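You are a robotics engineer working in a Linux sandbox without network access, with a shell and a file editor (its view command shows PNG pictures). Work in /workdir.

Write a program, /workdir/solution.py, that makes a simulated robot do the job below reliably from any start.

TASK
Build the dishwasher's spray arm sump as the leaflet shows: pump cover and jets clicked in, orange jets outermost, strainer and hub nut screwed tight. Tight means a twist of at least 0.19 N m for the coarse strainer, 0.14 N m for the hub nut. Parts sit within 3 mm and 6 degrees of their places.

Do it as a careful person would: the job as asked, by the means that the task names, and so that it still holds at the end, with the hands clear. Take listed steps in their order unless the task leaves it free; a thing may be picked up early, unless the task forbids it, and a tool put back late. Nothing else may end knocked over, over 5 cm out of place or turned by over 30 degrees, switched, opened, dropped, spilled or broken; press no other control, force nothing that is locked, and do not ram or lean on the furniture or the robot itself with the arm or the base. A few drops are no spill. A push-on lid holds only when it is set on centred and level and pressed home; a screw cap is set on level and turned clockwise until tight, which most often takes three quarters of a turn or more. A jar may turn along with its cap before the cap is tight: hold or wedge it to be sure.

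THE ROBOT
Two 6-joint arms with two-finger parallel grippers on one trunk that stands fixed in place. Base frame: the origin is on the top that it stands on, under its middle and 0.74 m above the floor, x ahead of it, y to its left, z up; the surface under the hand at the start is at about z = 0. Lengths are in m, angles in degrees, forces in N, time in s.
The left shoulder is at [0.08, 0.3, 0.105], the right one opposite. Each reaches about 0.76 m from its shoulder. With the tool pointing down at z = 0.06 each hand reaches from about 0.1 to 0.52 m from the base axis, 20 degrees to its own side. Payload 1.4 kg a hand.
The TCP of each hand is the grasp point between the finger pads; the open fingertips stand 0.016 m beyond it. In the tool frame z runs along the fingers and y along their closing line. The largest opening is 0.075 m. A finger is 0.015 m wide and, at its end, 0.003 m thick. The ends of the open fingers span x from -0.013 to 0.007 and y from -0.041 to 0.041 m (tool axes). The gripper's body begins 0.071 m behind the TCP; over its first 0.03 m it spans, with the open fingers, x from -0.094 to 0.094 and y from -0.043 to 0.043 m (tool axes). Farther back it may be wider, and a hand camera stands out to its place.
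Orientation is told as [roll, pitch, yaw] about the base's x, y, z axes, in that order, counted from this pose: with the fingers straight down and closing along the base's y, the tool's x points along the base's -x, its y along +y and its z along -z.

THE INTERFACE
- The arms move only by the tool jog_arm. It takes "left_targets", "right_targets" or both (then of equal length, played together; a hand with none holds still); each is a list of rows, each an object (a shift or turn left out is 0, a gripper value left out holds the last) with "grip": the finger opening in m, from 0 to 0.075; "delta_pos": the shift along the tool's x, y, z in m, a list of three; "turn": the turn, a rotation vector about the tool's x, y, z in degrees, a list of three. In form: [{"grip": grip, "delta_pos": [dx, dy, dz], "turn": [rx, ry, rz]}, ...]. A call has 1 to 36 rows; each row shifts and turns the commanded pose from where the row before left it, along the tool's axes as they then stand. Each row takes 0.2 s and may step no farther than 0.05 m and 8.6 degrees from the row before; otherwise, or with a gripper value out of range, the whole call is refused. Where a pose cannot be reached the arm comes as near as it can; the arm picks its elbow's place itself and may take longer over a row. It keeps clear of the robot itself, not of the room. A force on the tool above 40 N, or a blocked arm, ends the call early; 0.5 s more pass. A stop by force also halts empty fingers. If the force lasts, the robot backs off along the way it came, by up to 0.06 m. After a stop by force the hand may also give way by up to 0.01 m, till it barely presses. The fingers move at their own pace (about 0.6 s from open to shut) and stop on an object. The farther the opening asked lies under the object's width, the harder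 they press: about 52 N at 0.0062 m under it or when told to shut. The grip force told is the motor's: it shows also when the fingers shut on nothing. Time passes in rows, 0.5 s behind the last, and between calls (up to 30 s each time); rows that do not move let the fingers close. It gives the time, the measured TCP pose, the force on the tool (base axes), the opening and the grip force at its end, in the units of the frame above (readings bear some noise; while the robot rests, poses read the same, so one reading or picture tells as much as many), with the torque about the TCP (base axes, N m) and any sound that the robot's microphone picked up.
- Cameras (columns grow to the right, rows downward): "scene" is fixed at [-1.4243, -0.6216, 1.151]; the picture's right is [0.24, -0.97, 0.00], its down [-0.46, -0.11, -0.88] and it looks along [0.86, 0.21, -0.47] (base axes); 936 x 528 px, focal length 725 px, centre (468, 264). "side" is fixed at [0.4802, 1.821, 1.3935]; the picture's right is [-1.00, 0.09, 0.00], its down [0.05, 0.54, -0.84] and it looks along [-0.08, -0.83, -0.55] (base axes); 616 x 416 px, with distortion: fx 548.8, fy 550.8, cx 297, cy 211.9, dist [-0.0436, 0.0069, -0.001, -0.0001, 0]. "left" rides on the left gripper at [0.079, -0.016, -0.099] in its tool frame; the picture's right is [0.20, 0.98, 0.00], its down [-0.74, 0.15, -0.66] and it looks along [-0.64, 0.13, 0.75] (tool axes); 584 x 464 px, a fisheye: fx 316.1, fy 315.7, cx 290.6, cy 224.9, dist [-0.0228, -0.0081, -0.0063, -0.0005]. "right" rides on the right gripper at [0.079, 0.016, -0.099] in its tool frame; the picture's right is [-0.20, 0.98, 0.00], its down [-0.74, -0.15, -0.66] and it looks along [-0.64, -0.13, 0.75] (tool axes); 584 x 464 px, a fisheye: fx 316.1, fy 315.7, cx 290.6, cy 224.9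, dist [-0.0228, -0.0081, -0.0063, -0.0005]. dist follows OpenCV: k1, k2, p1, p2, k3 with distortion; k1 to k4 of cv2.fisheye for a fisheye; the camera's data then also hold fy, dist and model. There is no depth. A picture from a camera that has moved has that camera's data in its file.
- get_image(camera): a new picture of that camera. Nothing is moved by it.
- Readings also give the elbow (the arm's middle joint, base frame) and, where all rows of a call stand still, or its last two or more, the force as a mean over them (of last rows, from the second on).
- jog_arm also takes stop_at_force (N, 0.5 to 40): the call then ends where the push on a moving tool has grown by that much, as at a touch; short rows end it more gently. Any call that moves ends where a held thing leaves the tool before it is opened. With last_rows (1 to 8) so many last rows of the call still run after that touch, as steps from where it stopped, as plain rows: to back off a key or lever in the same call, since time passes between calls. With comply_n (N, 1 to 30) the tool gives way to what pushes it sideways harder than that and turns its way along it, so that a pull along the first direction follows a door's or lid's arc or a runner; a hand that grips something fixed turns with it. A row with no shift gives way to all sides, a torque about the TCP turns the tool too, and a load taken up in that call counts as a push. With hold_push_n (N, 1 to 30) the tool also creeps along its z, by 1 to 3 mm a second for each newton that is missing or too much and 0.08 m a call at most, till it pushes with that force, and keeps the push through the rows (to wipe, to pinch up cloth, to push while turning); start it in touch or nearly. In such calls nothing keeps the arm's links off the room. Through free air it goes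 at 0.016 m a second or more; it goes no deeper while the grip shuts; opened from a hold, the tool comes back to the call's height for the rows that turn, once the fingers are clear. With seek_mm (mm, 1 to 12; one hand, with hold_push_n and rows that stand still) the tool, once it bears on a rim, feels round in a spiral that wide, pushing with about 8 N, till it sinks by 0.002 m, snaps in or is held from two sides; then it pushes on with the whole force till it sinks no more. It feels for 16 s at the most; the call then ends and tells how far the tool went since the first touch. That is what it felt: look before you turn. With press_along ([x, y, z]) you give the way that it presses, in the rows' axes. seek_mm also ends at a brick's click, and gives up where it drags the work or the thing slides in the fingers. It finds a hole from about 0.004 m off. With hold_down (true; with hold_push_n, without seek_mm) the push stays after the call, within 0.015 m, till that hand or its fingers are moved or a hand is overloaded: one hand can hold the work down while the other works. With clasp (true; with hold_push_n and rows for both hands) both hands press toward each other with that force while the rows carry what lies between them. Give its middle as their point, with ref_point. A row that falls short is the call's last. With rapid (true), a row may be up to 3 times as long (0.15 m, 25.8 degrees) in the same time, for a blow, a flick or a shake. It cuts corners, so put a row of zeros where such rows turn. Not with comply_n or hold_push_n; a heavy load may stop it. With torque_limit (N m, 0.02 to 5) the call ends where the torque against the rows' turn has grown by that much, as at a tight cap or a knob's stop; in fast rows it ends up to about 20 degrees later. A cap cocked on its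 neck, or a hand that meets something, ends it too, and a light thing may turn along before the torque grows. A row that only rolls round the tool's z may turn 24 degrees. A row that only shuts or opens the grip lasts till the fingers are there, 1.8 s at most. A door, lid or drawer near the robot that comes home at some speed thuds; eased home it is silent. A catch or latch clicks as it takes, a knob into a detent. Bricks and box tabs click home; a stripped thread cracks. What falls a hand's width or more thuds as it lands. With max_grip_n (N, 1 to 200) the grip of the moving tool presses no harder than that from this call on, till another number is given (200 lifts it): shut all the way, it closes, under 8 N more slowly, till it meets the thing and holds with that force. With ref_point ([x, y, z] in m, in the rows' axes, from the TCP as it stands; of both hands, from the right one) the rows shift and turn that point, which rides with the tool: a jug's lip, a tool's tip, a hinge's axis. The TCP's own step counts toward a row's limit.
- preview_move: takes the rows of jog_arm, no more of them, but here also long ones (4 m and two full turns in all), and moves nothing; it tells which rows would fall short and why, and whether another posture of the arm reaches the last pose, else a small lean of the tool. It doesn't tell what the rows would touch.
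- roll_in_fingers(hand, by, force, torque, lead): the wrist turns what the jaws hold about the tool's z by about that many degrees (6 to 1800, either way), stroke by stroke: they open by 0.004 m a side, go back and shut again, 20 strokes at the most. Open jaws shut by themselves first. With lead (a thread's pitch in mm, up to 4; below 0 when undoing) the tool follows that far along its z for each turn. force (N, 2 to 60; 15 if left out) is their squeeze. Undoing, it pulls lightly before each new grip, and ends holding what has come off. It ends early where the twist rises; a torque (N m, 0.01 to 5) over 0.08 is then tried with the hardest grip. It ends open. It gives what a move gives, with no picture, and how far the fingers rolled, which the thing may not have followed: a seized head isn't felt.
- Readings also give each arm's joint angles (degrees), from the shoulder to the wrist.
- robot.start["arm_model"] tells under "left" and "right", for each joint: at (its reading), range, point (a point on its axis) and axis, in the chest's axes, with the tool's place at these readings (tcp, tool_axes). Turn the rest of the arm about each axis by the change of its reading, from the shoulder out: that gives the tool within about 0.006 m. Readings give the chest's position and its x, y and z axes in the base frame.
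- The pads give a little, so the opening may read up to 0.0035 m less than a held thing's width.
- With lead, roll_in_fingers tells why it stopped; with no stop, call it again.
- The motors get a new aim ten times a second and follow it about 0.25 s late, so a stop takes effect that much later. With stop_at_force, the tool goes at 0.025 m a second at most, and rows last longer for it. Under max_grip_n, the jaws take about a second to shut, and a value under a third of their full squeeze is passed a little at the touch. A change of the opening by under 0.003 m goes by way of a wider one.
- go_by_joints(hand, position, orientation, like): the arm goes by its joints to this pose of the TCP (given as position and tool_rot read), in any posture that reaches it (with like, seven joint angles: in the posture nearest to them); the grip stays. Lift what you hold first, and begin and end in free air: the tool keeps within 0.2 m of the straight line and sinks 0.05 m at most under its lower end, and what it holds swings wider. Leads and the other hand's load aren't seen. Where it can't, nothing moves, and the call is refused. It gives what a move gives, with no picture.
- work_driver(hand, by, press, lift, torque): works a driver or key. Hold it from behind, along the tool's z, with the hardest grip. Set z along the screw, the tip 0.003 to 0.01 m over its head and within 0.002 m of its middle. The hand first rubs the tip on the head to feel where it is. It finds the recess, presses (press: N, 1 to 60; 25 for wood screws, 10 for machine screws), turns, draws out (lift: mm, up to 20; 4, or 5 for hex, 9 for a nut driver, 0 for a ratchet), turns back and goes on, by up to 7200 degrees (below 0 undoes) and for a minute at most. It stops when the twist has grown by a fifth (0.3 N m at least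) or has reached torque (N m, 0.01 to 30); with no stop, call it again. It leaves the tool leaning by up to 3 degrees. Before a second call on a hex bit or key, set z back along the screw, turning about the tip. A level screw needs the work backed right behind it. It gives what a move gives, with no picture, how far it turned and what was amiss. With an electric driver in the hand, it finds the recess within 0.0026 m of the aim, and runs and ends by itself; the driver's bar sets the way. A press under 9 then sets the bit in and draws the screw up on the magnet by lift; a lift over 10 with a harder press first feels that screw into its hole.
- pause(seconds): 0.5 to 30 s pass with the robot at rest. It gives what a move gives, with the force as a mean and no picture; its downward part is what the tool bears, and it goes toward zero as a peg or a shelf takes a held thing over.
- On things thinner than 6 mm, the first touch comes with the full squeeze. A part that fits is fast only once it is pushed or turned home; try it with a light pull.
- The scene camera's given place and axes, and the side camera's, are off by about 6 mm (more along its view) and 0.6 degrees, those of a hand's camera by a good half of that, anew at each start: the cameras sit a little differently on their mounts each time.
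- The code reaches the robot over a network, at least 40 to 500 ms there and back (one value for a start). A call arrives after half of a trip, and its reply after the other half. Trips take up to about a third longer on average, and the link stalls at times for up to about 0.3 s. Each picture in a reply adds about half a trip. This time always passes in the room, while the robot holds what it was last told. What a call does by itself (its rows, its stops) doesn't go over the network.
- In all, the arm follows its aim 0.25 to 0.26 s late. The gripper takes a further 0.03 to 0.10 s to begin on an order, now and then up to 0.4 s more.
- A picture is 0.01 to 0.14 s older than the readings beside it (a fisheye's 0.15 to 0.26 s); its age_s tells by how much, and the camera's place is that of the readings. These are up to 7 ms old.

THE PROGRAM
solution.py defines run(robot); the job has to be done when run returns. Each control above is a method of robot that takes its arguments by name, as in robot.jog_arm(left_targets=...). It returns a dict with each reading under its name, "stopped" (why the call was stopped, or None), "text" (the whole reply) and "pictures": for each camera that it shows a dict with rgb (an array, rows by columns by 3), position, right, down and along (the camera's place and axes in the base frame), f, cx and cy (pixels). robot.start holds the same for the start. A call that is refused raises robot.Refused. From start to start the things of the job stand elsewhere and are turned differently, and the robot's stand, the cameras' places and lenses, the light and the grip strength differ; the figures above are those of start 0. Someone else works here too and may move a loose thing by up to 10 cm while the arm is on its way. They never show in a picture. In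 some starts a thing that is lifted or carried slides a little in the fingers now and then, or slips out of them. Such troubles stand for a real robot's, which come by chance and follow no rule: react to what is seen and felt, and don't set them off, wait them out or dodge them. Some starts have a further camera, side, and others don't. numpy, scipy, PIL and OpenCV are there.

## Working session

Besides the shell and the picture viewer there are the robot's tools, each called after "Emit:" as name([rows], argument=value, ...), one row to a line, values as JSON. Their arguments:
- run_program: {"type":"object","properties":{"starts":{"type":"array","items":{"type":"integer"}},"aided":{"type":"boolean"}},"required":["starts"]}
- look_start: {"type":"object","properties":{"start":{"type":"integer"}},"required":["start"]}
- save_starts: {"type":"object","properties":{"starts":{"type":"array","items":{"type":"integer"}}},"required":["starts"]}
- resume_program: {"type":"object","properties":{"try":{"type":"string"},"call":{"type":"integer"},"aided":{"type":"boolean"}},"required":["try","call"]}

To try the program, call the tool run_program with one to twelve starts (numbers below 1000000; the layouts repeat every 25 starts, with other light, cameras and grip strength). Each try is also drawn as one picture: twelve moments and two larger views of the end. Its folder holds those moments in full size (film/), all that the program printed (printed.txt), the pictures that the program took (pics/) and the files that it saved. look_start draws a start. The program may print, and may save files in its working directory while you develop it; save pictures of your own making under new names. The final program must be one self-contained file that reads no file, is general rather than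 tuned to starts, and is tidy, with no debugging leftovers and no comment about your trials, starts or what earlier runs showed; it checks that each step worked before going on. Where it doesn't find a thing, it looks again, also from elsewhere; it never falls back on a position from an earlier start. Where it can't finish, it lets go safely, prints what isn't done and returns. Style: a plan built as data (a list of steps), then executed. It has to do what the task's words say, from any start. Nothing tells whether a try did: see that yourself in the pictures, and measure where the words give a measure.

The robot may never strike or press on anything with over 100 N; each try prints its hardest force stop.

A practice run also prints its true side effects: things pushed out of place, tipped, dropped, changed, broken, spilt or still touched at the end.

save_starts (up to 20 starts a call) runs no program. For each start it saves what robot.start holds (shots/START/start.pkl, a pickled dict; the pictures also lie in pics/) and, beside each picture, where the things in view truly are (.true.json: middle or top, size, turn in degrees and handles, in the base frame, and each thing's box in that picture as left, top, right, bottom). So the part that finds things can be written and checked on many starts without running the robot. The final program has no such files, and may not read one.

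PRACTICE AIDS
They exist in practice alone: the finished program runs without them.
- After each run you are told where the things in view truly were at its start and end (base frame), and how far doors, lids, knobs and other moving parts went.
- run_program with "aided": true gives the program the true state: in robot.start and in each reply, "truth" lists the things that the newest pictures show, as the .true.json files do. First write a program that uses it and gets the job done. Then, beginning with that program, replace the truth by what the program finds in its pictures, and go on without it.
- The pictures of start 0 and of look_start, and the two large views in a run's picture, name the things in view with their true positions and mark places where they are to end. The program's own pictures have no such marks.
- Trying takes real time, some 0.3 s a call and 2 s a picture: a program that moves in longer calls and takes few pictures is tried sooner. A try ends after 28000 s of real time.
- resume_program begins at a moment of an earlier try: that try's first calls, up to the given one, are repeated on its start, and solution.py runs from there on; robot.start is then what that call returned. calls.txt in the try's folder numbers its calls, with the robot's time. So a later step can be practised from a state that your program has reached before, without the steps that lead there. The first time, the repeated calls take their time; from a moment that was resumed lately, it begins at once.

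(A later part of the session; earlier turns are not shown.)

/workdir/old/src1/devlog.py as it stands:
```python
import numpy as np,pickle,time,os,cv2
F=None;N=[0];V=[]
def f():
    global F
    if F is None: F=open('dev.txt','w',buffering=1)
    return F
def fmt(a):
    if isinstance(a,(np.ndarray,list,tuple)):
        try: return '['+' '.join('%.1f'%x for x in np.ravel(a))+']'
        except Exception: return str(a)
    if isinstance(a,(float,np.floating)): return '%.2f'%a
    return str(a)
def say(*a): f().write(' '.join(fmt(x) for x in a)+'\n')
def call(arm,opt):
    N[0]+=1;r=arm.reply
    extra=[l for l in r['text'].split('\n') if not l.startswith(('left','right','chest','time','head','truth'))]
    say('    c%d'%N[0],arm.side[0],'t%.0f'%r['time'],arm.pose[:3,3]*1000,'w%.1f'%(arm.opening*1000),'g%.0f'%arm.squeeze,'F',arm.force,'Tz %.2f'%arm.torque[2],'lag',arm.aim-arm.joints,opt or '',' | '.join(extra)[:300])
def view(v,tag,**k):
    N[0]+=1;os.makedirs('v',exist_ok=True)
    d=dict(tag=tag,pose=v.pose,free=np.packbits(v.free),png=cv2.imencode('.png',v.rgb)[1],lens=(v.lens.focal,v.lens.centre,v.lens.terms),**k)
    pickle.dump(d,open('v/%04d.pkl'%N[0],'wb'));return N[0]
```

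```bash
cd /workdir; cat src/f_arm.py src/g_parts.py src/i_kinds.py
```

```text
from h_room import *  # DEV
from e_chain import *  # DEV
import devlog  # DEV


SLACK = 5


class Trouble(Exception):
    """A step has not worked."""


class Drift:
    """A Kalman filter for how far the hand truly lies from where its motors read it.

    The error is a twist, made up of the arm's mounting and, for each joint, an offset, a wave over
    its travel, a sag, its backlash and a remainder that is forgotten as the joint moves on.
    """

    MOUNTING = [0.008, 0.012, 0.003, *np.radians([0.4, 0.4, 1.5])]
    PER_JOINT = np.radians([1.2, 0.7, 0.7, 0.5, 0.1, 0.22])

    def __init__(self, chain, joints):
        self.chain, self.joints, self.play = chain, joints, np.zeros(6)
        spread = np.append(self.MOUNTING, np.repeat(self.PER_JOINT, 6))
        self.state, self.covariance = np.zeros(len(spread)), np.diag(spread ** 2)
        self.state[-12:-6] = np.radians([-0.12, 0, 0, -0.08, -0.12, -0.08])

    def effects(self, joints, play):
        pose, points, axes = self.chain.posture(joints)
        twists = np.hstack([np.cross(points, axes), axes]).T
        lever = np.cross(points[4] - points, -Z)
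        angles = np.radians(joints)
        terms = (1, np.sin(angles), np.cos(angles), (lever * axes).sum(1) / 0.3, play, 1)
        return np.hstack([np.eye(6)] + [twists * term for term in terms])

    def error(self, joints, play=None):
        return screw(self.effects(joints, self.play if play is None else play) @ self.state)

    def ways(self):
        effects = self.effects(self.joints, self.play)
        floor = freedom(self.chain.pose(self.joints)[:3, 3], 0.0007, 0.15)
        return np.linalg.cholesky(effects @ self.covariance @ effects.T + floor.T @ floor).T

    def moved(self, joints):
        change, self.joints = joints - self.joints, joints
        self.play = np.clip(self.play + change / 0.15, -1, 1)
        kept = np.ones(len(self.state))
        kept[-6:] = np.exp(-(np.abs(change) + 0.3 * np.abs(change).max() + 0.2) / 20)
        self.state *= kept
        self.covariance *= np.outer(kept, kept)
        self.covariance += np.diag(1 - kept ** 2) * self.PER_JOINT[-1] ** 2

    def shaken(self, by):
        """A push may have shifted the board, which all is measured from."""
        self.covariance[:6, :6] += np.diag(np.array([by, by, 0, 0, 0, by]) ** 2)

    def observe(self, error, ways):
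        ways = np.vstack([ways, freedom(self.chain.pose(self.joints)[:3, 3], 0.0003, 0.08)])
        effects = self.effects(self.joints, self.play)
        spread = effects @ self.covariance @ effects.T + ways.T @ ways
        gain = np.linalg.solve(spread, effects @ self.covariance).T
        self.state += gain @ (twist_of(error) - effects @ self.state)
        self.covariance -= gain @ spread @ gain.T
        self.covariance = (self.covariance + self.covariance.T) / 2


class Arm:
    """Moves one arm to true poses, making up for its joints' friction and its readings' error."""

    ROW_SHIFT, ROW_TURN, ROWS = 0.048, 8.4, 36
    GIVE = np.degrees(1 / np.array([80, 80, 80, 10, 10, 10]))

    def __init__(self, robot, side):
        self.robot, self.side = robot, side
        self.chain = Chain(robot.start["arm_model"][side], robot.start["chest position"])
        self.drift = Drift(self.chain, self.chain.home)
        self.snaps = 0
        self.read(robot.start)
        self.lost_aim()
        self.friction = np.array([0.45, 1.0, 0.9, 0.9, 0.7, 1.0])
        self.given_mount = inverse(self.chain.pose(self.joints)) @ camera_pose(robot.start["pictures"][side])
        self.mount = self.given_mount

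    # -- what the arm knows about itself

    def read(self, reply):
        self.note(tool_reading(reply, self.side))
        self.opening = reply[self.side + "_gripper_width"]
        self.force = np.array(reply.get(self.side + "_mean force", reply[self.side + "_contact_force"]))
        self.torque = np.array(reply[self.side + "_wrist_torque"])
        self.reply = reply
        self.snaps += "snap" in reply["text"].partition("heard:")[2]

    def note(self, read_pose):
        self.joints = self.chain.solve(read_pose)
        self.drift.moved(self.joints)
        self.reckon()

    def reckon(self):
        self.pose = self.drift.error(self.joints) @ self.chain.pose(self.joints)

    def correct(self, true_pose, ways):
        self.drift.observe(true_pose @ inverse(self.chain.pose(self.joints)), ways)
        self.reckon()

    def solve(self, goal):
        """The joint readings at which the hand truly is at the goal."""
        joints = self.chain.solve(goal)
        for _ in range(3):
            joints = self.chain.solve(inverse(self.drift.error(joints)) @ goal)
        return joints

    def points(self, opening=None):
        return hand_points(self.side, round((self.opening if opening is None else opening) / MM))

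    def picture(self):
        """A new view in the tool's frame, with the gripper masked."""
        reply = self.robot.get_image(camera=self.side)
        self.truth = reply.get("truth")  # DEV
        view = View(reply["pictures"][self.side])
        self.note(view.pose @ inverse(self.given_mount))
        view.pose = self.mount
        view.free = view.beside(gripper_pieces(round(self.opening / MM)))
        return view

    def find_mount(self, picture):
        """Finds how the camera sits on the hand, from the fingers' outline."""
        view = View(picture)
        view.pose = self.given_mount
        match = search(view, finger_shape(self.opening), np.eye(4), freedom(view.eye, 0.004, 0.3))
        if match.support > 0.55:
            self.mount = inverse(match.pose) @ self.given_mount
        return match.support > 0.55

    # -- moving

    def send(self, aims, grip=None, rest=0, **options):
        """Commands a run of joint aims, at least one row for each. Tells if nothing stopped it."""
        rows, pose = [], self.chain.pose(self.aim)
        for aim in aims:
            start, end = pose, self.chain.pose(aim)
            distance, angle = gap(start, end)
            count = int(max(distance / self.ROW_SHIFT, angle / self.ROW_TURN)) + 1
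            for index in range(count):
                before, pose = pose, between(start, end, (index + 1) / count)
                step = inverse(before) @ pose
                rows.append({"delta_pos": step[:3, 3].tolist(), "turn": spin_of(step).tolist()})
            self.aim = aim
        rows += [{} for _ in range(rest)]
        if grip is not None:
            rows[0]["grip"] = float(np.clip(grip, 0, OPEN))
        for first in range(0, len(rows), self.ROWS):
            targets = {self.side + "_targets": rows[first:first + self.ROWS]}
            self.read(self.robot.jog_arm(**targets, **options))
            devlog.call(self, options)  # DEV
            if self.reply["stopped"]:
                self.lost_aim()
                return False
        return True

    def lost_aim(self):
        """After the robot has moved by itself, the command is best taken to be the reading."""
        self.aim, self.way = self.joints.copy(), np.zeros(6)

    def drive(self, targets, grip=None, rest=1, free=True, **options):
        """Leads the joints through targets, each pulled ahead by as much as its friction takes.

        A joint that turns back is pulled by a little less, so that it rather stops short. In free
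        air, where a joint comes to rest tells how far ahead of it the command truly is.
        """
        first, edge = self.joints, self.aim - self.joints
        aims, anchor, aim, way = [], first, self.aim, self.way
        for joints in np.clip(targets, self.chain.low + 1.5, self.chain.high - 1.5):
            moving = np.abs(joints - anchor) > 0.05
            way, anchor = np.where(moving, np.sign(joints - anchor), way), np.where(moving, joints, anchor)
            aim = np.where(moving, joints + way * self.friction * np.where(way == self.way, 1, 0.75), aim)
            aims.append(aim)
        turned, self.way = way * self.way < 0, way
        if not self.send(aims, grip, rest, **options):
            return False
        if free and np.linalg.norm(self.force) < 12:
            slid = (self.joints - first) * way > 0.04
            taken = (self.aim - self.joints - edge) * way / 2
            learn = turned & (slid | (taken > self.friction)) & (np.abs(anchor - first).max() < 15)
            self.friction = np.clip(self.friction + 0.3 * (taken - self.friction) * learn, 0.2, 1.6)
            stuck = np.abs(self.joints - first) < 0.04
            self.aim = np.where(anchor != first, self.joints + way * (self.friction - 0.15 * stuck), self.aim)
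            self.aim = self.joints + np.clip(self.aim - self.joints, -self.friction, self.friction)
        return True

    def follow(self, poses, **options):
        return self.drive([self.solve(pose) for pose in poses], **options)

    def miss(self, goal, point, within):
        """How far a point of the hand and its turn are from the goal, in shares of what may be."""
        error = np.append(carry(goal, point) - carry(self.pose, point), spin_of(goal @ inverse(self.pose)))
        return error / np.repeat(within, (2, 1, 2, 1))

    def nudge(self, goal, point, within, **options):
        """A short move by the few joints that are surest to get a point of the hand to the goal."""
        _, points, axes = self.chain.posture(self.joints)
        shifts = np.cross(axes, carry(self.pose, point) - points) * np.radians(1)
        effects = np.hstack([shifts, axes]) / np.repeat(within, (2, 1, 2, 1))
        miss, choices = self.miss(goal, point, within), []
        for used in np.array(list(product((0, 1), repeat=6))[1:]):
            slopes = effects * used[:, None]
            change = np.linalg.solve(slopes @ slopes.T + 0.01 * np.eye(6), slopes @ miss)
            doubt = self.friction * np.where(change * self.way > 0, 0.12, 0.4)
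            cost = ((miss - change @ slopes) ** 2).sum() + ((slopes * doubt[:, None]) ** 2).sum()
            if self.chain.slack(self.chain.pose(self.joints + change)) > 1.5:
                choices.append((cost, change))
        _, change = min(choices, key=lambda choice: choice[0], default=(0, np.zeros(6)))
        count = int(np.linalg.norm(change @ shifts) / 0.002) + 1
        return self.drive(np.linspace(self.joints, self.joints + change, count + 1)[1:], **options)

    def move(self, goal, step=0.02, **options):
        return self.follow(straight(self.pose, goal, step), **options)

    def lean_on(self, point, force):
        """Pulls each joint as far past its aim as a force through this point bends it."""
        _, points, axes = self.chain.posture(self.joints)
        bent = (np.cross(point - points, force) * axes).sum(1) * self.GIVE
        return self.send(np.linspace(self.aim, self.aim + bent, 7)[1:], rest=2)

    def ease(self):
        """Takes the aim back to where the joints stand, so that the hand presses on nothing."""
        self.send(np.linspace(self.aim, self.joints, 3)[1:])
        self.way = np.zeros(6)

    def grip(self, opening, force=200):
        self.send([], opening, rest=1, max_grip_n=force)

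    def ladder(self, pose, top=0.3):
        """Poses a centimetre apart straight above this one, leaning outward where they must."""
        tip, across = carry(pose, Z * TIP), heading(self.chain.solve(pose)[0] + 90)
        leaning = np.array([turn_about(tip, -across * lean) @ pose for lean in range(0, 70, 2)])
        rungs, wanted = [pose], min(SLACK, self.chain.slack(pose))
        for rise in np.arange(0.01, top - tip[2], 0.01):
            leaning = leaning[np.argmax(self.chain.slack(shifted(leaning, Z * rise)) >= wanted):]
            if self.chain.slack(shifted(leaning[0], Z * rise)) < wanted:
                break
            rungs.append(shifted(leaning[0], Z * rise))
        return np.array(rungs)

    def sweep(self, start, end, step, turn):
        """The poses after the start when all joints go evenly to the end."""
        first, last = self.chain.solve(start), self.chain.solve(end)
        poses = self.chain.pose(np.linspace(first, last, 9))
        distance, angle = np.max([gap(*pair) for pair in zip(poses, poses[1:])], axis=0) * 8
        return self.chain.pose(np.linspace(first, last, int(max(distance / step, angle / turn)) + 2)[1:])

    def overhead(self, joints):
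        """The way straight up and then across to a posture high above all things."""
        up = self.ladder(self.pose, 0.23)
        return [*up[:0:-3][::-1], *self.sweep(up[-1], self.chain.pose(np.array(joints, float)), 0.04, 7)]

    def route(self, goal, room, points):
        """The lowest way up, across and down to the goal that keeps the points clear, or None."""
        ladders = [self.ladder(self.pose), self.ladder(goal)]
        tips = [carry(ladder, Z[None] * TIP)[:, 0, 2] for ladder in ladders]
        for wanted, height in product((20, 13, 6), np.arange(0, 0.31, 0.01)):
            up, down = (ladder[:np.searchsorted(tip, height) + 1] for ladder, tip in zip(ladders, tips))
            if room.clearance(np.array([up[-1], down[-1]]), points).min() < wanted:
                continue
            if room.clearance(self.sweep(up[-1], down[-1], 0.012, 3), points).min() >= wanted:
                across = self.sweep(up[-1], down[-1], 0.035, 7)
                return [*up[:0:-3][::-1], up[-1], *across, down[-1], *down[:-1:2][::-1]]
        return None


def straight(start, goal, step):
    distance, angle = gap(start, goal)
    count = int(max(distance / step, angle / 6)) + 1
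    return [between(start, goal, (index + 1) / count) for index in range(count)]
from b_shapes import *  # DEV


# ---------------------------------------------------------------- the sump and its parts

# The sump's frame has its origin on the table under the tub's middle, y along the board.
BOARD, RIM, FLOOR = 18, 75.3, 22
BOARD_LOW, BOARD_HIGH = (-207.8, -364.3), (91.2, 403.7)
PUMP, VALVE_SEAT, WELL, POST = (5.3, -68.3), (-39.7, -2.9), (-9.6, 74.4), (32.6, 0.1)
SHOULDER, STUD = 110.5, 144.3
JET_HOLDERS = [(x, y) for x in (-165.9, -107.9) for y in (-195.3, -243.3, -291.3)]
JET_HOLES = (52, 92, 132)


def tub_shape():
    shape = Shape().solid((-80, -125, BOARD), (80, 125, FLOOR)).solid((-88, -75, BOARD), (-80, 75, 26))
    outer, inner = rectangle(79.7, 124.8), rectangle(76.9, 121.4)
    for index, side in enumerate((-Y, X, Y, -X)):
        ends, trim = (index, (index + 1) % 4), 6 * np.cross(Z, side)
        for corners, z, faces, paint, crease in (
                (outer, RIM, (Z, side), GREY, LIGHT), (inner, RIM, (Z, -side), LIGHT, LIGHT),
                (outer, BOARD, (side, -Z), GREY, None)):
            start, end = (np.append(corners[i], z) for i in ends)
            shape.line(start + trim, end - trim, *faces, paint, crease)
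        wall = np.array([(*outer[ends[0]], BOARD), (*inner[ends[1]], RIM)])
        shape.solid(wall.min(0), wall.max(0))
    for at, z, radius, bore in ((PUMP, 36.4, 23.8, 20.3), (VALVE_SEAT, 43.4, 11.1, 6),
                                (WELL, 51.8, 33.25, 29.95)):
        shape.circle(radius, z, LIGHT, at).hole(bore, z, at).tube(radius, FLOOR, z, at, bore)
    shape.circle(1.7, 39.8, LIGHT, PUMP)
    return shape.lathe([(16, FLOOR), (16, SHOULDER), (8, SHOULDER), (8, STUD)], EITHER, POST, crease=LIGHT)


def board_shape():
    middle, half = np.add(BOARD_HIGH, BOARD_LOW) / 2, np.subtract(BOARD_HIGH, BOARD_LOW) / 2
    shape = Shape().prism(rectangle(*half, middle), 0, BOARD, EITHER, step=8, foot=False)
    for at in JET_HOLDERS:
        shape.tube(10, BOARD, 30, at)
    shape.tube(10, BOARD, 33, (-107.9, -340)).solid((-188, -348, BOARD), (-148, -328, 26))
    return shape.solid((*BOARD_LOW, -10), (*BOARD_HIGH, BOARD))


def behind_board_shape():
    """The space behind the board is left to the leaflet and the tray."""
    shape = Shape().solid((BOARD_HIGH[0], -700, 0), (400, -225, 40))
    for level in range(9):
        shape.solid((117 + 12 * level, -195, 0), (400, 260, 30 * (level + 1)))
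    return shape


# Each part's frame has its origin under its middle and z upward, as the part is to sit.

def valve_shape():
    return Shape().lathe([(3, 0), (5, 4), (5, 14.2), (9.65, 14.2), (9.65, 26.2), (8.2, 28.6)], RED)


def impeller_shape():
    shape = Shape().lathe([(17.25, 0), (17.25, 3.1)], GREEN).tube(11, 3, 10)
    return shape.lathe([(7.4, 12), (7.4, 24)], GREEN).hole(3, 24).hole(3, 0, up=-1)


def cover_shape():
    shape = Shape().lathe([(27.8, 0), (27.8, 23), (26.4, 27.6)], WHITE, crease=LIGHT)
    return shape.hole(24.5, 0, up=-1)


def screen_shape():
    shape = Shape().prism(rectangle(119, 74), 0, 3, EITHER, EITHER)
    shape.hole(30.3, 3, (-73.8, -10.2), EITHER, EITHER).hole(18, 3, (0, 31.5), EITHER, EITHER)
    shape.prism(rectangle(24.5, 4.8, (13.1, -30.2)), 3, 24.3, DARK, EITHER, step=3)
    for low, high in (((-119, -74), (-104, 74)), ((-104, -74), (-43, -41)), ((-104, 20), (-43, 74)),
                      ((-43, -74), (-18, 74)), ((-18, -74), (18, 13)), ((-18, 50), (18, 74)),
                      ((18, -74), (119, 74))):
        shape.solid((*low, 0), (*high, 3))
    return shape.solid((-11.4, -35, 3), (37.4, -25.8, 24.1))


def filter_shape():
    shape = Shape().lathe([(28.05, 0), (28.05, 62.2)], YELLOW, bore=25, crease=LIGHT)
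    return shape.hole(24.95, 62.2).hole(24.95, 0, up=-1)


def strainer_shape():
    shape = Shape().lathe([(21.5, 0), (23.2, 3.6), (23.2, 40), (27.7, 40), (27.7, 43.4)], BLACK)
    shape.prism(rectangle(20.6, 5.7), 43.4, 60.1, BLACK, EITHER, step=2, foot=False)
    return shape.solid((-20.6, -5.7, 43.4), (20.6, 5.7, 60.1))


def washer_shape():
    shape = Shape().lathe([(16.1, 0), (16.1, 3.7)], WHITE, bore=8.9, crease=LIGHT)
    return shape.hole(8.9, 3.7, paint=WHITE).hole(8.9, 0, paint=WHITE, up=-1)


def spray_arm_shape():
    half = [(150, 9.3), (144, 14.4), (4, 22.1), (-4, 22.1), (-144, 14.4), (-150, 9.3)]
    shape = Shape().prism(half + [(-x, -y) for x, y in half], 0, 16.2, WHITE, step=5).hole(8.9, 16.2)
    for side in (-1, 1):
        for x in JET_HOLES:
            shape.hole(5.4, 16.2, (side * x, 0))
        for near in range(0, 150, 25):
            width, ends = 21 - near / 19, sorted([side * near, side * (near + 25)])
            shape.solid((ends[0], -width, 0), (ends[1], width, 16.2))
    return shape


def nut_shape():
    return Shape().lathe([(16.1, 0), (16.1, 18.4), (14.1, 21.8)], BLACK).hole(8.5, 0, up=-1)


def jet_shape(paint):
    return Shape().lathe([(5, 0), (5, 8), (7.7, 8), (7.7, 18.4), (5.8, 22)], paint)


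def cup_shape():
    shape = Shape().lathe([(27.5, 0), (27.5, 85)], EITHER, bore=26, crease=LIGHT)
    return shape.hole(26, 85)


def bottle_shape():
    shape = Shape().lathe([(21, 0), (21, 80), (17, 88), (11.5, 93)], EITHER)
    return shape.lathe([(11.5, 93), (11.5, 107), (7, 107), (7, 117)], BLACK)
from g_parts import *  # DEV
from f_arm import *  # DEV


# ---------------------------------------------------------------- kinds of things, and the plan

ALL_ROUND, ANY_LEAN = range(0, 360, 15), range(-180, 180, 5)


@dataclass(eq=False)
class Pinch:
    """A place to hold a part by: the point between the pads, the width there, how far the
    fingertips pass it, and the yaws and leans of the hand that the part's own body allows."""
    centre: tuple
    width: float
    depth: float
    yaws: tuple = ALL_ROUND
    leans: range = ANY_LEAN

    def __post_init__(self):
        self.centre, self.width = np.array(self.centre) * MM, self.width * MM
        self.opening = min(OPEN, self.width + 0.014)
        self.yaw, self.lean = np.array(list(product(self.yaws, self.leans))).T
        turns = about(2, self.yaw) @ FINGERS_DOWN @ about(1, -self.lean)
        self.tools = frame(self.centre, turns) @ frame(Z * (self.depth * MM - TIP))


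@dataclass(eq=False)
class Kind:
    """Seen from above it is a patch of paint, of such half sizes and so high. It may come to rest
    at any of its tilts, and may be set down at any of its lays. The period is the turn about its own axis after which it looks the same,
    0 if it is round. A snug thing, once placed, has no play."""
    name: str
    shape: Shape
    patch: tuple = ()
    pinches: tuple = ()
    squeeze: float = 30
    tilts: tuple = (0,)
    lays: tuple = (0,)
    period: float = 0
    snug: bool = False

    def __post_init__(self):
        self.pieces = [np.vstack([piece, filled(piece, 0.012)]) for piece in self.shape.pieces()
                       if self.pinches]
        corners = np.vstack(self.shape.pieces())
        self.corners, self.height = corners, corners[:, 2].max()
        self.middle = Z * self.height / 2

    def resting(self, spot, turns):
        """The poses, so turned, in which its middle is above the spot and it reaches down to it."""
        drop = ((self.corners - self.middle) @ turns[..., 2, :, None]).min(-2)
        return frame(spot - turns @ self.middle - Z * drop, turns)


@dataclass(eq=False)
class Thing:
    kind: Kind
    pose: np.ndarray
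    placed: bool = False

    @property
    def solid(self):
        return self.kind.shape, self.pose

    @property
    def middle(self):
        return carry(self.pose, self.kind.middle)


TUB = Kind("tub", tub_shape(), (GREY, (80, 125), 55), period=360, snug=True)
JIG, BEHIND = Kind("board", board_shape(), snug=True), Kind("back", behind_board_shape())
CUP = Kind("cup", cup_shape(), (GREY, (26,), 85))
BOTTLE = Kind("bottle", bottle_shape(), (BLACK, (12,), 108))
VALVE = Kind("check valve", valve_shape(), (RED, (10,), 20), [Pinch((0, 0, 22), 19.3, 3)], 20,
             (0, 90), (90,), snug=True)
IMPELLER = Kind("impeller", impeller_shape(), (GREEN, (17,), 10), [
    Pinch((0, 0, 19.5), 14, 3, leans=range(-60, 61, 5)),
    Pinch((0, 0, 2), 34.5, 3)], 20, (0, 35, 115, 180), (0, 15, 30, 115), snug=True)
COVER = Kind("pump cover", cover_shape(), (WHITE, (28,), 22), [Pinch((0, 0, 16), 55.2, 6)], 40,
             (0, 90, 180), (0, 20, 90, 105), snug=True)
SCREEN = Kind("steel screen", screen_shape(), (GREY, (119, 74), 8), [
    Pinch((13.2, -30.3, 16), 50, 6, (90, 270), range(-35, 41, 5)),
    Pinch((13.2, -30.3, 16), 10, 6, (0, 180), range(-35, 41, 5))], 200, period=360)
FILTER = Kind("fine filter", filter_shape(), (YELLOW, (29,), 55), [Pinch((0, 0, 55), 56.1, 4)], 30,
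              (0, 90), (0, 90))
STRAINER = Kind("coarse strainer", strainer_shape(), (BLACK, (28,), 35), [
    Pinch((0, 0, 54), 11.2, 5, (0, 180), range(-45, 66, 5)),
    Pinch((0, 0, 54), 41.2, 5, (90, 270), range(-45, 66, 5)),
    Pinch((0, 0, 41.7), 55.4, 5)], 40, (0, 84), (0, 12, 84), 180)
WASHER = Kind("thrust washer", washer_shape(), (WHITE, (16,), 8), [Pinch((0, 0, 2), 32.2, 3)], 20)
SPRAY_ARM = Kind("spray arm", spray_arm_shape(), (WHITE, (148, 18), 14), [
    Pinch((0, 0, 9.5), 44.2, 4, (0, 180), range(-40, 46, 5))], 200, period=180)
NUT = Kind("hub nut", nut_shape(), (BLACK, (17,), 15), [Pinch((0, 0, 12), 32.2, 4)], 30,
           (0, 90, 180), (0, 20, 90, 105, 118))
BLUE_JET, ORANGE_JET = (Kind(name, jet_shape(paint), (paint, (8,), 21), [Pinch((0, 0, 16), 15.4, 3)], 40,
                             (0, 90), (90,))
                        for name, paint in (("blue jet", BLUE), ("orange jet", ORANGE)))


@dataclass(eq=False)
class Step:
    """What is done with a part, and where its foot belongs, in mm in the frames of the things that
    it goes into. Heights are over that seat: at the gates the hand stops and looks, at the entry
    the part meets its hole, which has so much play, and under the depth it counts as in."""
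    action: str
    kind: Kind
    seat: dict
    gates: tuple = ()
    entry: float = 0
    play: float = 1
    depth: float = 2.5
    yaws: tuple = ALL_ROUND
    rest: float = 0
    push: float = 6
    torque: float = 0

    def __str__(self):
        return f"{self.action} the {self.kind.name}"

    @property
    def rise(self):
        return (self.gates[1] - self.rest) * MM


def jet_step(kind, hole):
    return Step("click", kind, {SPRAY_ARM: (hole, 0, 8.2)}, (32, 15), 8, 0.8, push=15)


HUB = {TUB: (*POST, SHOULDER + 5)}
PLAN = [
    Step("insert", VALVE, {TUB: (*VALVE_SEAT, 30.5)}, (38, 20), 13, 2),
    Step("insert", IMPELLER, {TUB: (*PUMP, 26)}, (38, 20), 14),
    Step("click", COVER, {TUB: (*PUMP, 29)}, (44, 16), 7.5, push=18),
    Step("insert", SCREEN, {TUB: (0, 0, 68.7)}, (98, 52, 26), 6.5, 1.5, 3, yaws=(-90,)),
    Step("insert", FILTER, {TUB: (*WELL, 26), SCREEN: (-74, -10, -42.7)}, (72, 54), 46, 1.5),
    Step("screw", STRAINER, {FILTER: (0, 0, 22)}, (64, 47), 40, 2, 14, rest=6, torque=0.19),
    Step("insert", WASHER, {TUB: (*POST, SHOULDER + 1)}, (56, 40), 33, depth=7, rest=4),
    Step("insert", SPRAY_ARM, HUB, (52, 36), 29),
    Step("screw", NUT, {TUB: (*POST, 132)}, (36, 20), 12.8, depth=15, rest=12.3, torque=0.14),
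    jet_step(BLUE_JET, -JET_HOLES[0]),
    Step("align", SPRAY_ARM, HUB, yaws=(90,), play=10),
    jet_step(BLUE_JET, JET_HOLES[0]),
    *(jet_step(BLUE_JET, side * JET_HOLES[1]) for side in (-1, 1)),
    *(jet_step(ORANGE_JET, side * JET_HOLES[2]) for side in (-1, 1)),
    Step("align", SPRAY_ARM, HUB, yaws=(90,), play=2.5),
]
```

```bash
cd /workdir; cat src/j_finding.py src/k_bench.py src/l_hand.py
```

```text
from i_kinds import *  # DEV
from devlog import say  # DEV


# ---------------------------------------------------------------- finding things

CELL = 0.0025
GRID = np.stack(np.meshgrid(np.arange(0.05, 0.68, CELL), np.arange(-0.8, 0.45, CELL), 0), -1)[:, :, 0]


def stains(views, paint, points, known):
    """For each point, the share of the views that see the paint there; near ones count more."""
    stained, seen = 0, 0.5
    for view in views:
        sight, clear = view.eye - points, view.beside(known)
        weight = np.abs(sight[..., 2]) / (sight ** 2).sum(-1) ** 2
        masks = sample(np.dstack([clear, clear & view.stain(paint)]).astype(np.float32), view.project(points))
        stained, seen = stained + weight * masks[..., 1], seen + weight * masks[..., 0]
    return (stained / seen).astype(np.float32)


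def patch_filter(sizes, yaw):
    """Weighs a round or oblong patch against the band around it."""
    band = 6 + min(sizes) / 3
    reach = int((np.linalg.norm(sizes) + band) * MM / CELL) + 1
    cells = np.stack(np.meshgrid(*[np.arange(-reach, reach + 1)] * 2), -1) * CELL / MM @ about(2, yaw)[:2, :2]
    outside = (np.abs(cells) - sizes).max(-1) if len(sizes) == 2 else np.hypot(*cells.T) - sizes[0]
    inside, around = outside <= 0, (outside > 2) & (outside <= band)
    return inside / inside.sum() - 1.5 * around / around.sum()


def spots(views, kind, floor, known=()):
    """Places and yaws at which the views show a patch like that of this kind, the likeliest first.
    The floor tells the height of each cell, and is below zero where nothing is sought."""
    paint, sizes, height = kind.patch
    shares = stains(views, paint, GRID + Z * (floor[..., None] + height * MM), known)
    yaws = range(0, 180, 6) if len(sizes) == 2 else [0]
    fits = np.array([cv2.filter2D(shares, -1, patch_filter(sizes, yaw), borderType=cv2.BORDER_CONSTANT)
                     for yaw in yaws])
    best = fits.max(0) * (floor >= 0)
    while best.max() > 0.1:
        cell = np.unravel_index(best.argmax(), best.shape)
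        say('   spot', kind.name, float(best.max()), GRID[cell] * 1000, yaws[fits[:, cell[0], cell[1]].argmax()])  # DEV
        yield GRID[cell] + Z * floor[cell], yaws[fits[:, cell[0], cell[1]].argmax()]
        best[np.linalg.norm(GRID - GRID[cell], axis=-1) < (min(sizes) + 8) * MM] = 0


def best_views(views, kind, pose, others, count=3):
    def worth(view):
        return len(view.visible(kind.shape, pose, others).point) / np.linalg.norm(view.eye - pose[:3, 3]) ** 2
    return sorted(views, key=worth)[-count:]


def merit(match):
    return match.count * (1 - 0.4 / max(match.support, 0.01))


def identify(views, kind, spot, yaw, others):
    """The best match among the ways in which a thing of this kind can lie on the spot."""
    views = best_views(views, kind, kind.resting(spot, about(2, yaw)), others)
    step = 45 if len(kind.patch[1]) == 1 else 180
    matches = []
    for tilt in kind.tilts:
        turns = [about(2, toward) @ about(1, tilt) @ about(2, yaw + own)
                 for toward in (range(0, 360, 30) if tilt % 180 else [0])
                 for own in range(0, kind.period or 1, step)]
        for pose in kind.resting(spot + Z * 0.003, np.array(turns)):
            ways = freedom(carry(pose, kind.middle), 0.005, (8, 8, 12 if step < 90 or tilt else 3))
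            matches.append(refine(views, kind.shape, pose, ways, others, (8, 6, 4, 3, 2, 1.5)))
        say('     tilt', tilt, [(round(merit(m)), round(m.support, 2), round(angle_between(m.pose[:3, 2], Z))) for m in sorted(matches[-len(turns):], key=merit)[::-1][:3]].__repr__().replace('np.float64', ''))  # DEV
    return max(matches, key=merit)


def find(views, kind, floor, known, others):
    """Where a thing of this kind lies beside the known pieces, or None."""
    matches = []
    for spot, yaw in islice(spots(views, kind, floor, known), 8):
        match = identify(views, kind, spot, yaw, others)
        if match.support > 0.54 and match.count > 20:
            matches.append(match)
            if match.support > 0.65:
                break
    say('  find', kind.name, [x for m in matches for x in (m.support * 100, m.count, *carry(m.pose, kind.middle) * 1000, angle_between(m.pose[:3, 2], Z))])  # DEV
    return max(matches, key=merit).pose if matches else None


def find_sump(view, sump, ways):
    """Where the sump stands, as far as a view that may be off in these ways tells, or None."""
    flat = np.zeros(GRID.shape[:2])
    for spot, yaw in islice(spots([view], TUB, flat), 3):
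        free = np.vstack([freedom(spot, (0.012, 0.012, 0), (0, 0, 4)), ways])
        guesses = frame(spot, about(2, yaw + np.array([0, 180])))
        match, guess = max(((search(view, sump, guess, free), guess) for guess in guesses),
                           key=lambda pair: pair[0].count)
        say('  sump', match.support, int(match.count), match.pose[:3, 3] * 1000, bearing(match.pose[:3, 0]))  # DEV
        if match.support > 0.55 and match.count > 150:
            amounts = np.linalg.lstsq(free.T, twist_of(match.pose @ inverse(guess)), rcond=None)[0]
            return screw(amounts[:6] @ free[:6]) @ guess
    return None
from j_finding import *  # DEV


# ---------------------------------------------------------------- keeping track of things

LOOSE = [SCREEN, SPRAY_ARM, CUP, BOTTLE, FILTER, COVER, STRAINER, IMPELLER, VALVE, NUT, WASHER,
         *[BLUE_JET] * 4, *[ORANGE_JET] * 2]


class Bench:
    """The things on the table and the one in the hand, as the hand's camera has seen them."""

    def __init__(self, arm, robot):
        self.arm, self.robot = arm, Thing(robot, np.eye(4), True)
        self.things = [self.robot] + [Thing(kind, np.eye(4), True) for kind in (TUB, JIG, BEHIND)]
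        self.held = self.pinch = self.hold = self.first_hold = None
        self.located, self.alarms, self.match = False, 0, Match(None, 0, 0, None)

    def one(self, kind):
        return next(thing for thing in self.things if thing.kind is kind)

    def loose(self):
        return [thing for thing in self.things if not thing.placed and thing is not self.held]

    def jets(self):
        return [thing for thing in self.things if thing.kind in (BLUE_JET, ORANGE_JET) and thing.placed]

    def solids(self, *without):
        return [thing.solid for thing in self.things if thing not in (*without, self.held)]

    def screens(self, *without):
        return [(Group(self.solids(self.one(BEHIND), *without)), np.eye(4))]

    def room(self, *without):
        return Room(self.solids(*without))

    def put(self, thing, pose):
        for jet in self.jets() if thing.kind is SPRAY_ARM else ():
            jet.pose = pose @ inverse(thing.pose) @ jet.pose
        thing.pose = pose

    # -- the hand and what it holds

    def look(self, *unsure):
        """Takes a picture, and from it learns how the held part sits and where the hand is."""
        arm, view = self.arm, self.arm.picture()
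        if self.held:
            self.see_hold(view)
            view.free = view.beside(carry(self.hold, piece) for piece in self.held.kind.pieces)
        view.pose = arm.pose @ arm.mount
        before, match = arm.pose, Match(np.eye(4), 0, 0, 0)  # DEV
        if self.located:
            marks = [thing for thing in self.things if thing not in (*unsure, self.held)
                     and (thing.kind.snug if thing.placed else thing.kind.pinches and not self.held)]
            scene = Group([thing.solid for thing in marks], self.solids(*marks))
            match = self.match = search(view, scene, np.eye(4), 1.5 * arm.drift.ways(), keep=2)
            if match.count > 30 and match.support > (0.4 if match.count > 100 else 0.5):
                arm.correct(inverse(match.pose) @ arm.pose, match.spread)
        view.pose = arm.pose @ arm.mount
        if self.held:
            self.held.pose = arm.pose @ self.hold
        n = devlog.view(view, self, match)  # DEV
        say('  look', n, match.support, int(match.count), 'moved', (arm.pose - before)[:3, 3] * 1000, spin_of(arm.pose @ inverse(before)), 'resid', (inverse(match.pose) @ before - arm.pose)[:3, 3] * 1000, devlog.truth(arm, self.held))  # DEV
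        return view

    def take(self, thing, pinch, closing):
        """The jaws have shut on a part; they have centred it and turned it square to the pads."""
        hold = inverse(self.arm.pose) @ thing.pose
        centre = carry(hold, pinch.centre)
        hold = shifted(turn_about(centre, swing(hold[:3, :3] @ closing, Y)) @ hold, -Y * centre[1])
        self.held, self.pinch, self.hold, self.first_hold = thing, pinch, hold, hold

    def see_hold(self, view):
        shape, centre = self.held.kind.shape, carry(self.first_hold, self.pinch.centre)
        others = [(Group(self.solids()), inverse(self.arm.pose))]
        snug = freedom(centre, (0.001, 0.0004, 0.001), (0.5, 0.5, 0.5))
        loose = freedom(centre, (0.006, 0.0006, 0.006), (1.5, 12, 1.5))
        match = refine([view], shape, self.first_hold, snug, others)
        slid = search(view, shape, self.first_hold, loose, others)
        if slid.count > 1.15 * match.count + 3 and slid.support > max(match.support, 0.45):
            match, self.first_hold = slid, slid.pose
            say('  SLID')  # DEV
        say('  hold', match.support, int(match.count), slid.support, int(slid.count), 'centre', carry(match.pose, self.pinch.centre) * 1000, 'turn', spin_of(match.pose @ inverse(self.first_hold)))  # DEV
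        if match.support > 0.3:
            self.hold = match.pose

    # -- the things

    def sight(self, thing, view, shift, yaw, rise=0.001):
        """Brings a thing's pose up to date, if the view shows it within these bounds."""
        tilt = 0.2 if angle_between(thing.pose[:3, 2], Z) < 3 else 1.5
        ways = np.vstack([freedom(thing.middle, (shift, shift, rise), (tilt, tilt, yaw)),
                          self.arm.drift.ways()])
        match = search(view, thing.kind.shape, thing.pose, ways, self.screens(thing))
        say('  sight', thing.kind.name, match.support, int(match.count), 'by', (carry(match.pose, thing.kind.middle) - thing.middle) * 1000, spin_of(match.pose @ inverse(thing.pose)), 'at', carry(match.pose, thing.kind.middle) * 1000, devlog.truth(self.arm, thing))  # DEV
        seen = match.support > 0.4 and match.count > 10
        if seen:
            self.put(thing, match.pose)
        return seen

    def check_unmoved(self, view, *without):
        """Makes sure that the sump and the loose things in view are where they were last seen."""
        if self.match.support < 0.28 and self.match.count > 100 * self.match.support:
            raise Trouble("the sump has been moved")
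        for thing in self.loose() if self.alarms < 3 else ():
            if thing not in without and np.linalg.norm(thing.middle - view.eye) < 0.3:
                ways = freedom(thing.middle, 0.003, 1)
                match = refine([view], *thing.solid, ways, self.screens(thing), (6, 3, 1.5))
                if match.support < 0.2 and match.count > 30 * match.support:
                    self.alarms += 1
                    say('  unmoved?', thing.kind.name, match.support, match.count, thing.middle * 1000)  # DEV
                    raise Trouble(f"the {thing.kind.name} has been moved")

    def locate_sump(self, view):
        """Finds the sump, with all that is built into it, wherever the latest view shows it."""
        if self.match.support > 0.5 and self.match.count > 150:
            return True
        into = inverse(self.one(TUB).pose)
        stays = (self.robot, self.one(BEHIND) if self.located else None)
        built = [thing for thing in self.things if thing.placed and thing not in stays]
        sump = Group(*([(thing.kind.shape, into @ thing.pose) for thing in built if thing.kind.snug == snug]
                       for snug in (True, False)))
        pose = find_sump(view, sump, self.arm.drift.ways())
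        if pose is not None:
            for thing in built:
                thing.pose = pose @ into @ thing.pose
            self.arm.drift.shaken(0.003)
            self.located = True
        return pose is not None

    def confirm(self, thing, views):
        """Tells if several views together show a thing where it was, and brings it up to date."""
        others = self.screens(thing)
        match = refine(best_views(views, thing.kind, thing.pose, others), *thing.solid,
                       freedom(thing.middle, 0.002, 2), others)
        say('  confirm', thing.kind.name, match.support, int(match.count), (carry(match.pose, thing.kind.middle) - thing.middle) * 1000)  # DEV
        if match.support > 0.54 and match.count > 20:
            self.put(thing, match.pose)
            return True
        return False

    def missing(self):
        kinds = list(LOOSE)
        for thing in self.things:
            if thing.kind in kinds:
                kinds.remove(thing.kind)
        return kinds

    def floor(self, top):
        """How high each cell of the grid lies, up to the top; below zero where no part can be fetched."""
        self.robot.pose = screw(self.arm.drift.state[:6])
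        floor = np.minimum(Room([thing.solid for thing in self.things if thing.placed]).height(GRID), top)
        barred = Room([self.robot.solid, self.one(BEHIND).solid]).height(GRID) > 0
        return np.where(barred | (np.linalg.norm(GRID - self.arm.chain.base, axis=-1) > 0.68), -MM, floor)

    def find_loose(self, views, in_sump=False, kinds=None):
        """Looks in the views for all that is missing: beside the tub, or else in it."""
        floor = self.floor(1 if in_sump else BOARD * MM)
        unmasked = (self.robot.kind, JIG, BEHIND, *((TUB, SCREEN, SPRAY_ARM) if in_sump else ()))
        for kind in kinds or self.missing():
            known = Group([thing.solid for thing in self.things if thing is not self.held and not (
                thing.placed and thing.kind in unmasked)]).pieces()
            pose = find(views, kind, floor, known, self.screens())
            if pose is not None:
                self.things.append(Thing(kind, pose))
                say('   ', devlog.truth(self.arm, self.things[-1], True))  # DEV

    def find_turn(self, thing, views):
        """Finds how far a placed thing has swung round on its axis."""
        ways = freedom(thing.middle, 0.001, (0.5, 0.5, 5))
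        views = best_views(views, thing.kind, thing.pose, self.screens(thing))
        matches = [refine(views, thing.kind.shape, turn_about(thing.middle, Z * yaw) @ thing.pose, ways,
                          self.screens(thing, *self.jets()), (8, 6, 4, 3, 2, 1.5))
                   for yaw in range(-90, 90, 6)]
        self.put(thing, max(matches, key=merit).pose)
from k_bench import *  # DEV


# ---------------------------------------------------------------- handling parts

BACK = frame(-Z * 0.03)
STROKE = -180


class Hand:
    """Rates grasps, and picks up, carries, pushes, turns and lets go of parts."""

    def __init__(self, arm, bench):
        self.arm, self.bench, self.grasped = arm, bench, None

    # -- what the hand can do

    def rate(self, tools, pinch, room, rise=0):
        """How well the hand fits at each of these poses; minus infinity where it does not."""
        _, first, copies = np.unique(np.rint(tools.reshape(-1, 16) * 1e4).astype(int), axis=0,
                                     return_index=True, return_inverse=True)
        poses = tools.reshape(-1, 4, 4)[first]
        slack = np.min([self.arm.chain.slack(each)
                        for each in (poses, poses @ BACK, shifted(poses, Z * rise))], axis=0)
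        fits = (slack > SLACK) & (poses[:, 2, 2] < -0.3)
        poses, opened, shut = poses[fits], self.arm.points(pinch.opening), self.arm.points(pinch.width)
        ends = [points[points[:, 2] > TIP - 0.012] for points in (opened, shut)]
        tips = room.clearance(poses, np.vstack(ends))
        body = np.minimum(room.clearance(poses, opened[opened[:, 2] <= TIP - 0.012]),
                          room.clearance(poses @ BACK, opened))
        ease = np.minimum(body, 13) + np.minimum(tips, 6) + np.minimum(slack[fits], 14) / 2
        upright = -poses[:, 2, 2] - np.abs(poses[:, 2, 1])
        score = np.full(len(fits), -np.inf)
        score[fits] = np.where((tips >= 0) & (body >= 2), 20 + ease + 12 * upright, -np.inf)
        return score[copies.ravel()].reshape(tools.shape[:-2])

    def stroke(self, tools, pinch, room, pivot, degrees):
        """By how many of so many degrees the hand can turn about an upright axis from each pose."""
        count = int(np.ceil(abs(degrees) / 15))
        turns = np.array([turn_about(pivot, Z * angle) for angle in np.linspace(0, degrees, count + 1)[1:]])
        fits = np.isfinite(self.rate(turns[:, None] @ tools, pinch, room))
        return np.cumprod(fits, axis=0).sum(0) * abs(degrees) / count

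    # -- moving

    def go(self, poses, **options):
        done = self.arm.follow(poses, **options)
        self.check_grip()
        if not done:
            raise Trouble("the arm was stopped: " + str(self.arm.reply["stopped"]))

    def move(self, goal, step=0.01, **options):
        self.go(straight(self.arm.pose, goal, step), **options)

    def check_grip(self):
        bench, thing = self.bench, self.bench.held
        if thing and self.arm.opening < bench.pinch.width - 0.006:
            bench.held = None
            raise Trouble(f"the {thing.kind.name} has left the fingers")

    def settle(self, goal, point, within):
        """Creeps to a goal near by, till the readings put a point of the hand there."""
        for _ in range(5):
            miss = self.arm.miss(goal, point, within)
            say('  miss', miss * np.repeat(within, (2, 1, 2, 1)) * [1000, 1000, 1000, 1, 1, 1], 'way', self.arm.way, 'fr', self.arm.friction * 10)  # DEV
            if np.abs(miss).max() < 1:
                return True
            self.arm.nudge(goal, point, within)
            self.check_grip()
            if np.linalg.norm(self.arm.force) > 16:
                self.arm.ease()
                return False
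        return np.abs(self.arm.miss(goal, point, within)).max() < 2.5

    def travel(self, goal, opening=None):
        arm, bench = self.arm, self.bench
        points = arm.points(opening)
        if bench.held:
            points = np.vstack([points, carry(bench.hold, np.vstack(bench.held.kind.pieces))])
        path = arm.route(goal, bench.room(), points)
        if path is None:
            raise Trouble("there is no clear way for the hand")
        self.go(path, grip=opening)

    # -- handling

    def see(self, thing, view, shift, yaw):
        if not self.bench.sight(thing, view, shift, yaw):
            raise Trouble(f"the {thing.kind.name} is not where it was")

    def grasp(self, thing, pinch, tool, rung=6):
        """Goes to a part, looks where it is by now, and shuts the jaws on it."""
        arm, bench = self.arm, self.bench
        say('grasp', thing.kind.name, 'width', pinch.width * 1000, 'tool z', (thing.pose @ tool)[:3, 2] * 100, 'joints', arm.chain.solve(thing.pose @ tool))  # DEV
        ladder = arm.ladder(thing.pose @ tool @ BACK)
        self.travel(ladder[min(len(ladder) - 1, rung)], pinch.opening)
        view = bench.look(thing)
        bench.check_unmoved(view, thing)
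        self.see(thing, view, 0.004, 4)
        if rung:
            self.move(thing.pose @ tool @ frame(-Z * 0.022), 0.015)
            self.see(thing, bench.look(thing), 0.002, 2)
        self.settle(thing.pose @ tool @ frame(-Z * 0.018), Z * TIP, (0.002, 0.006, 3, 4))
        self.move(thing.pose @ tool @ frame(-Z * 0.004), 0.005)
        self.shut(thing, pinch, tool)

    def shut(self, thing, pinch, tool):
        arm, bench = self.arm, self.bench
        bench.sight(thing, bench.look(thing), 0.0007, 1, 0.0005)
        if not self.settle(thing.pose @ tool, Z * TIP, (0.0015, 0.0012, 2, 3)):
            raise Trouble(f"the fingers do not get round the {thing.kind.name}")
        arm.grip(0, thing.kind.squeeze)
        if not -0.005 < arm.opening - pinch.width < 0.003:
            arm.grip(pinch.opening)
            raise Trouble(f"the jaws have not shut on the {thing.kind.name}")
        self.grasped = thing.pose
        bench.take(thing, pinch, tool[:3, 1])

    def pick(self, thing, pinch, tool):
        self.grasp(thing, pinch, tool)
        thing.placed = False
        self.move(shifted(self.arm.pose, Z * 0.015), 0.006, free=False)
        self.bench.look()

    def lay(self, pose):
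        """Sets the held part down on the table or the board."""
        arm, bench = self.arm, self.bench
        self.travel(shifted(pose, Z * 0.03) @ inverse(bench.hold))
        bench.check_unmoved(bench.look())
        self.move(shifted(pose, Z * 0.008) @ inverse(bench.hold), 0.006)
        bench.look()
        for height in (0.004, -0.001):
            arm.nudge(shifted(pose, Z * height) @ inverse(bench.hold), bench.hold[:3, 3], (0.004, 0.001, 2, 6),
                      free=height > 0)
        self.let_go()

    def seek(self, force):
        """Feels round for the hole under the held part, and presses the part into it."""
        arm = self.arm
        down = -arm.pose[2, :3]
        if arm.send([], rest=10, hold_push_n=force, press_along=down.tolist(), seek_mm=3):
            arm.lost_aim()
            if arm.follow(straight(arm.pose, shifted(arm.pose, -Z * 0.005), 0.002), free=False, stop_at_force=1):
                arm.aim = arm.solve(shifted(arm.pose, -Z * 0.012))
        self.check_grip()

    def orbit(self, pivot, degrees, step=5, sink=0):
        """The poses of the hand as it turns about an upright axis."""
        start = shifted(self.arm.pose, -Z * sink)
        return [turn_about(pivot, Z * angle) @ start
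                for angle in np.linspace(0, degrees, int(abs(degrees) / step) + 2)]

    def twist(self, pivot, degrees, torque):
        """Screws the held part on by up to so many degrees. Tells if it has come tight."""
        arm = self.arm
        path = self.orbit(pivot, degrees, 4, 0.003)
        arm.follow(path, free=False, torque_limit=0.1)
        self.check_grip()
        say('  TW stroke', degrees, 'Tz', float(arm.torque[2]), 'left', gap(arm.pose, path[-1])[1], 'z', (arm.pose @ self.bench.hold)[2, 3] * 1000)  # DEV
        if arm.reply["stopped"]:
            for pose in self.orbit(pivot, -min(30, gap(arm.pose, path[-1])[1] + 6), 1.2, 0.002):
                if arm.torque[2] > torque:
                    break
                self.go([pose], free=False)
                say('   TW cmd', bearing(pose[:3, 1]), 'got', bearing(arm.pose[:3, 1]), 'Tz', float(arm.torque[2]), 'w', arm.opening * 1000)  # DEV
        return arm.torque[2] > torque

    def release(self):
        arm, bench = self.arm, self.bench
        bench.held.pose, bench.held = arm.pose @ bench.hold, None
        arm.drift.shaken(0.001)
        arm.ease()
        arm.grip(bench.pinch.opening)

    def let_go(self):
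        self.release()
        self.move(self.arm.pose @ BACK, 0.008)

    def wind_back(self, pivot, degrees, pinch, tool):
        """Takes a fresh hold of a round part, so many degrees back from where the hand has turned it."""
        thing = self.bench.held
        self.release()
        thing.pose = frame(np.append(pivot[:2], thing.pose[2, 3]), self.grasped[:3, :3])
        end = thing.pose @ tool
        self.go([turn_about(pivot, Z * angle) @ end for angle in np.linspace(degrees, 0, int(abs(degrees) / 7) + 2)])
        self.shut(thing, pinch, tool)
```

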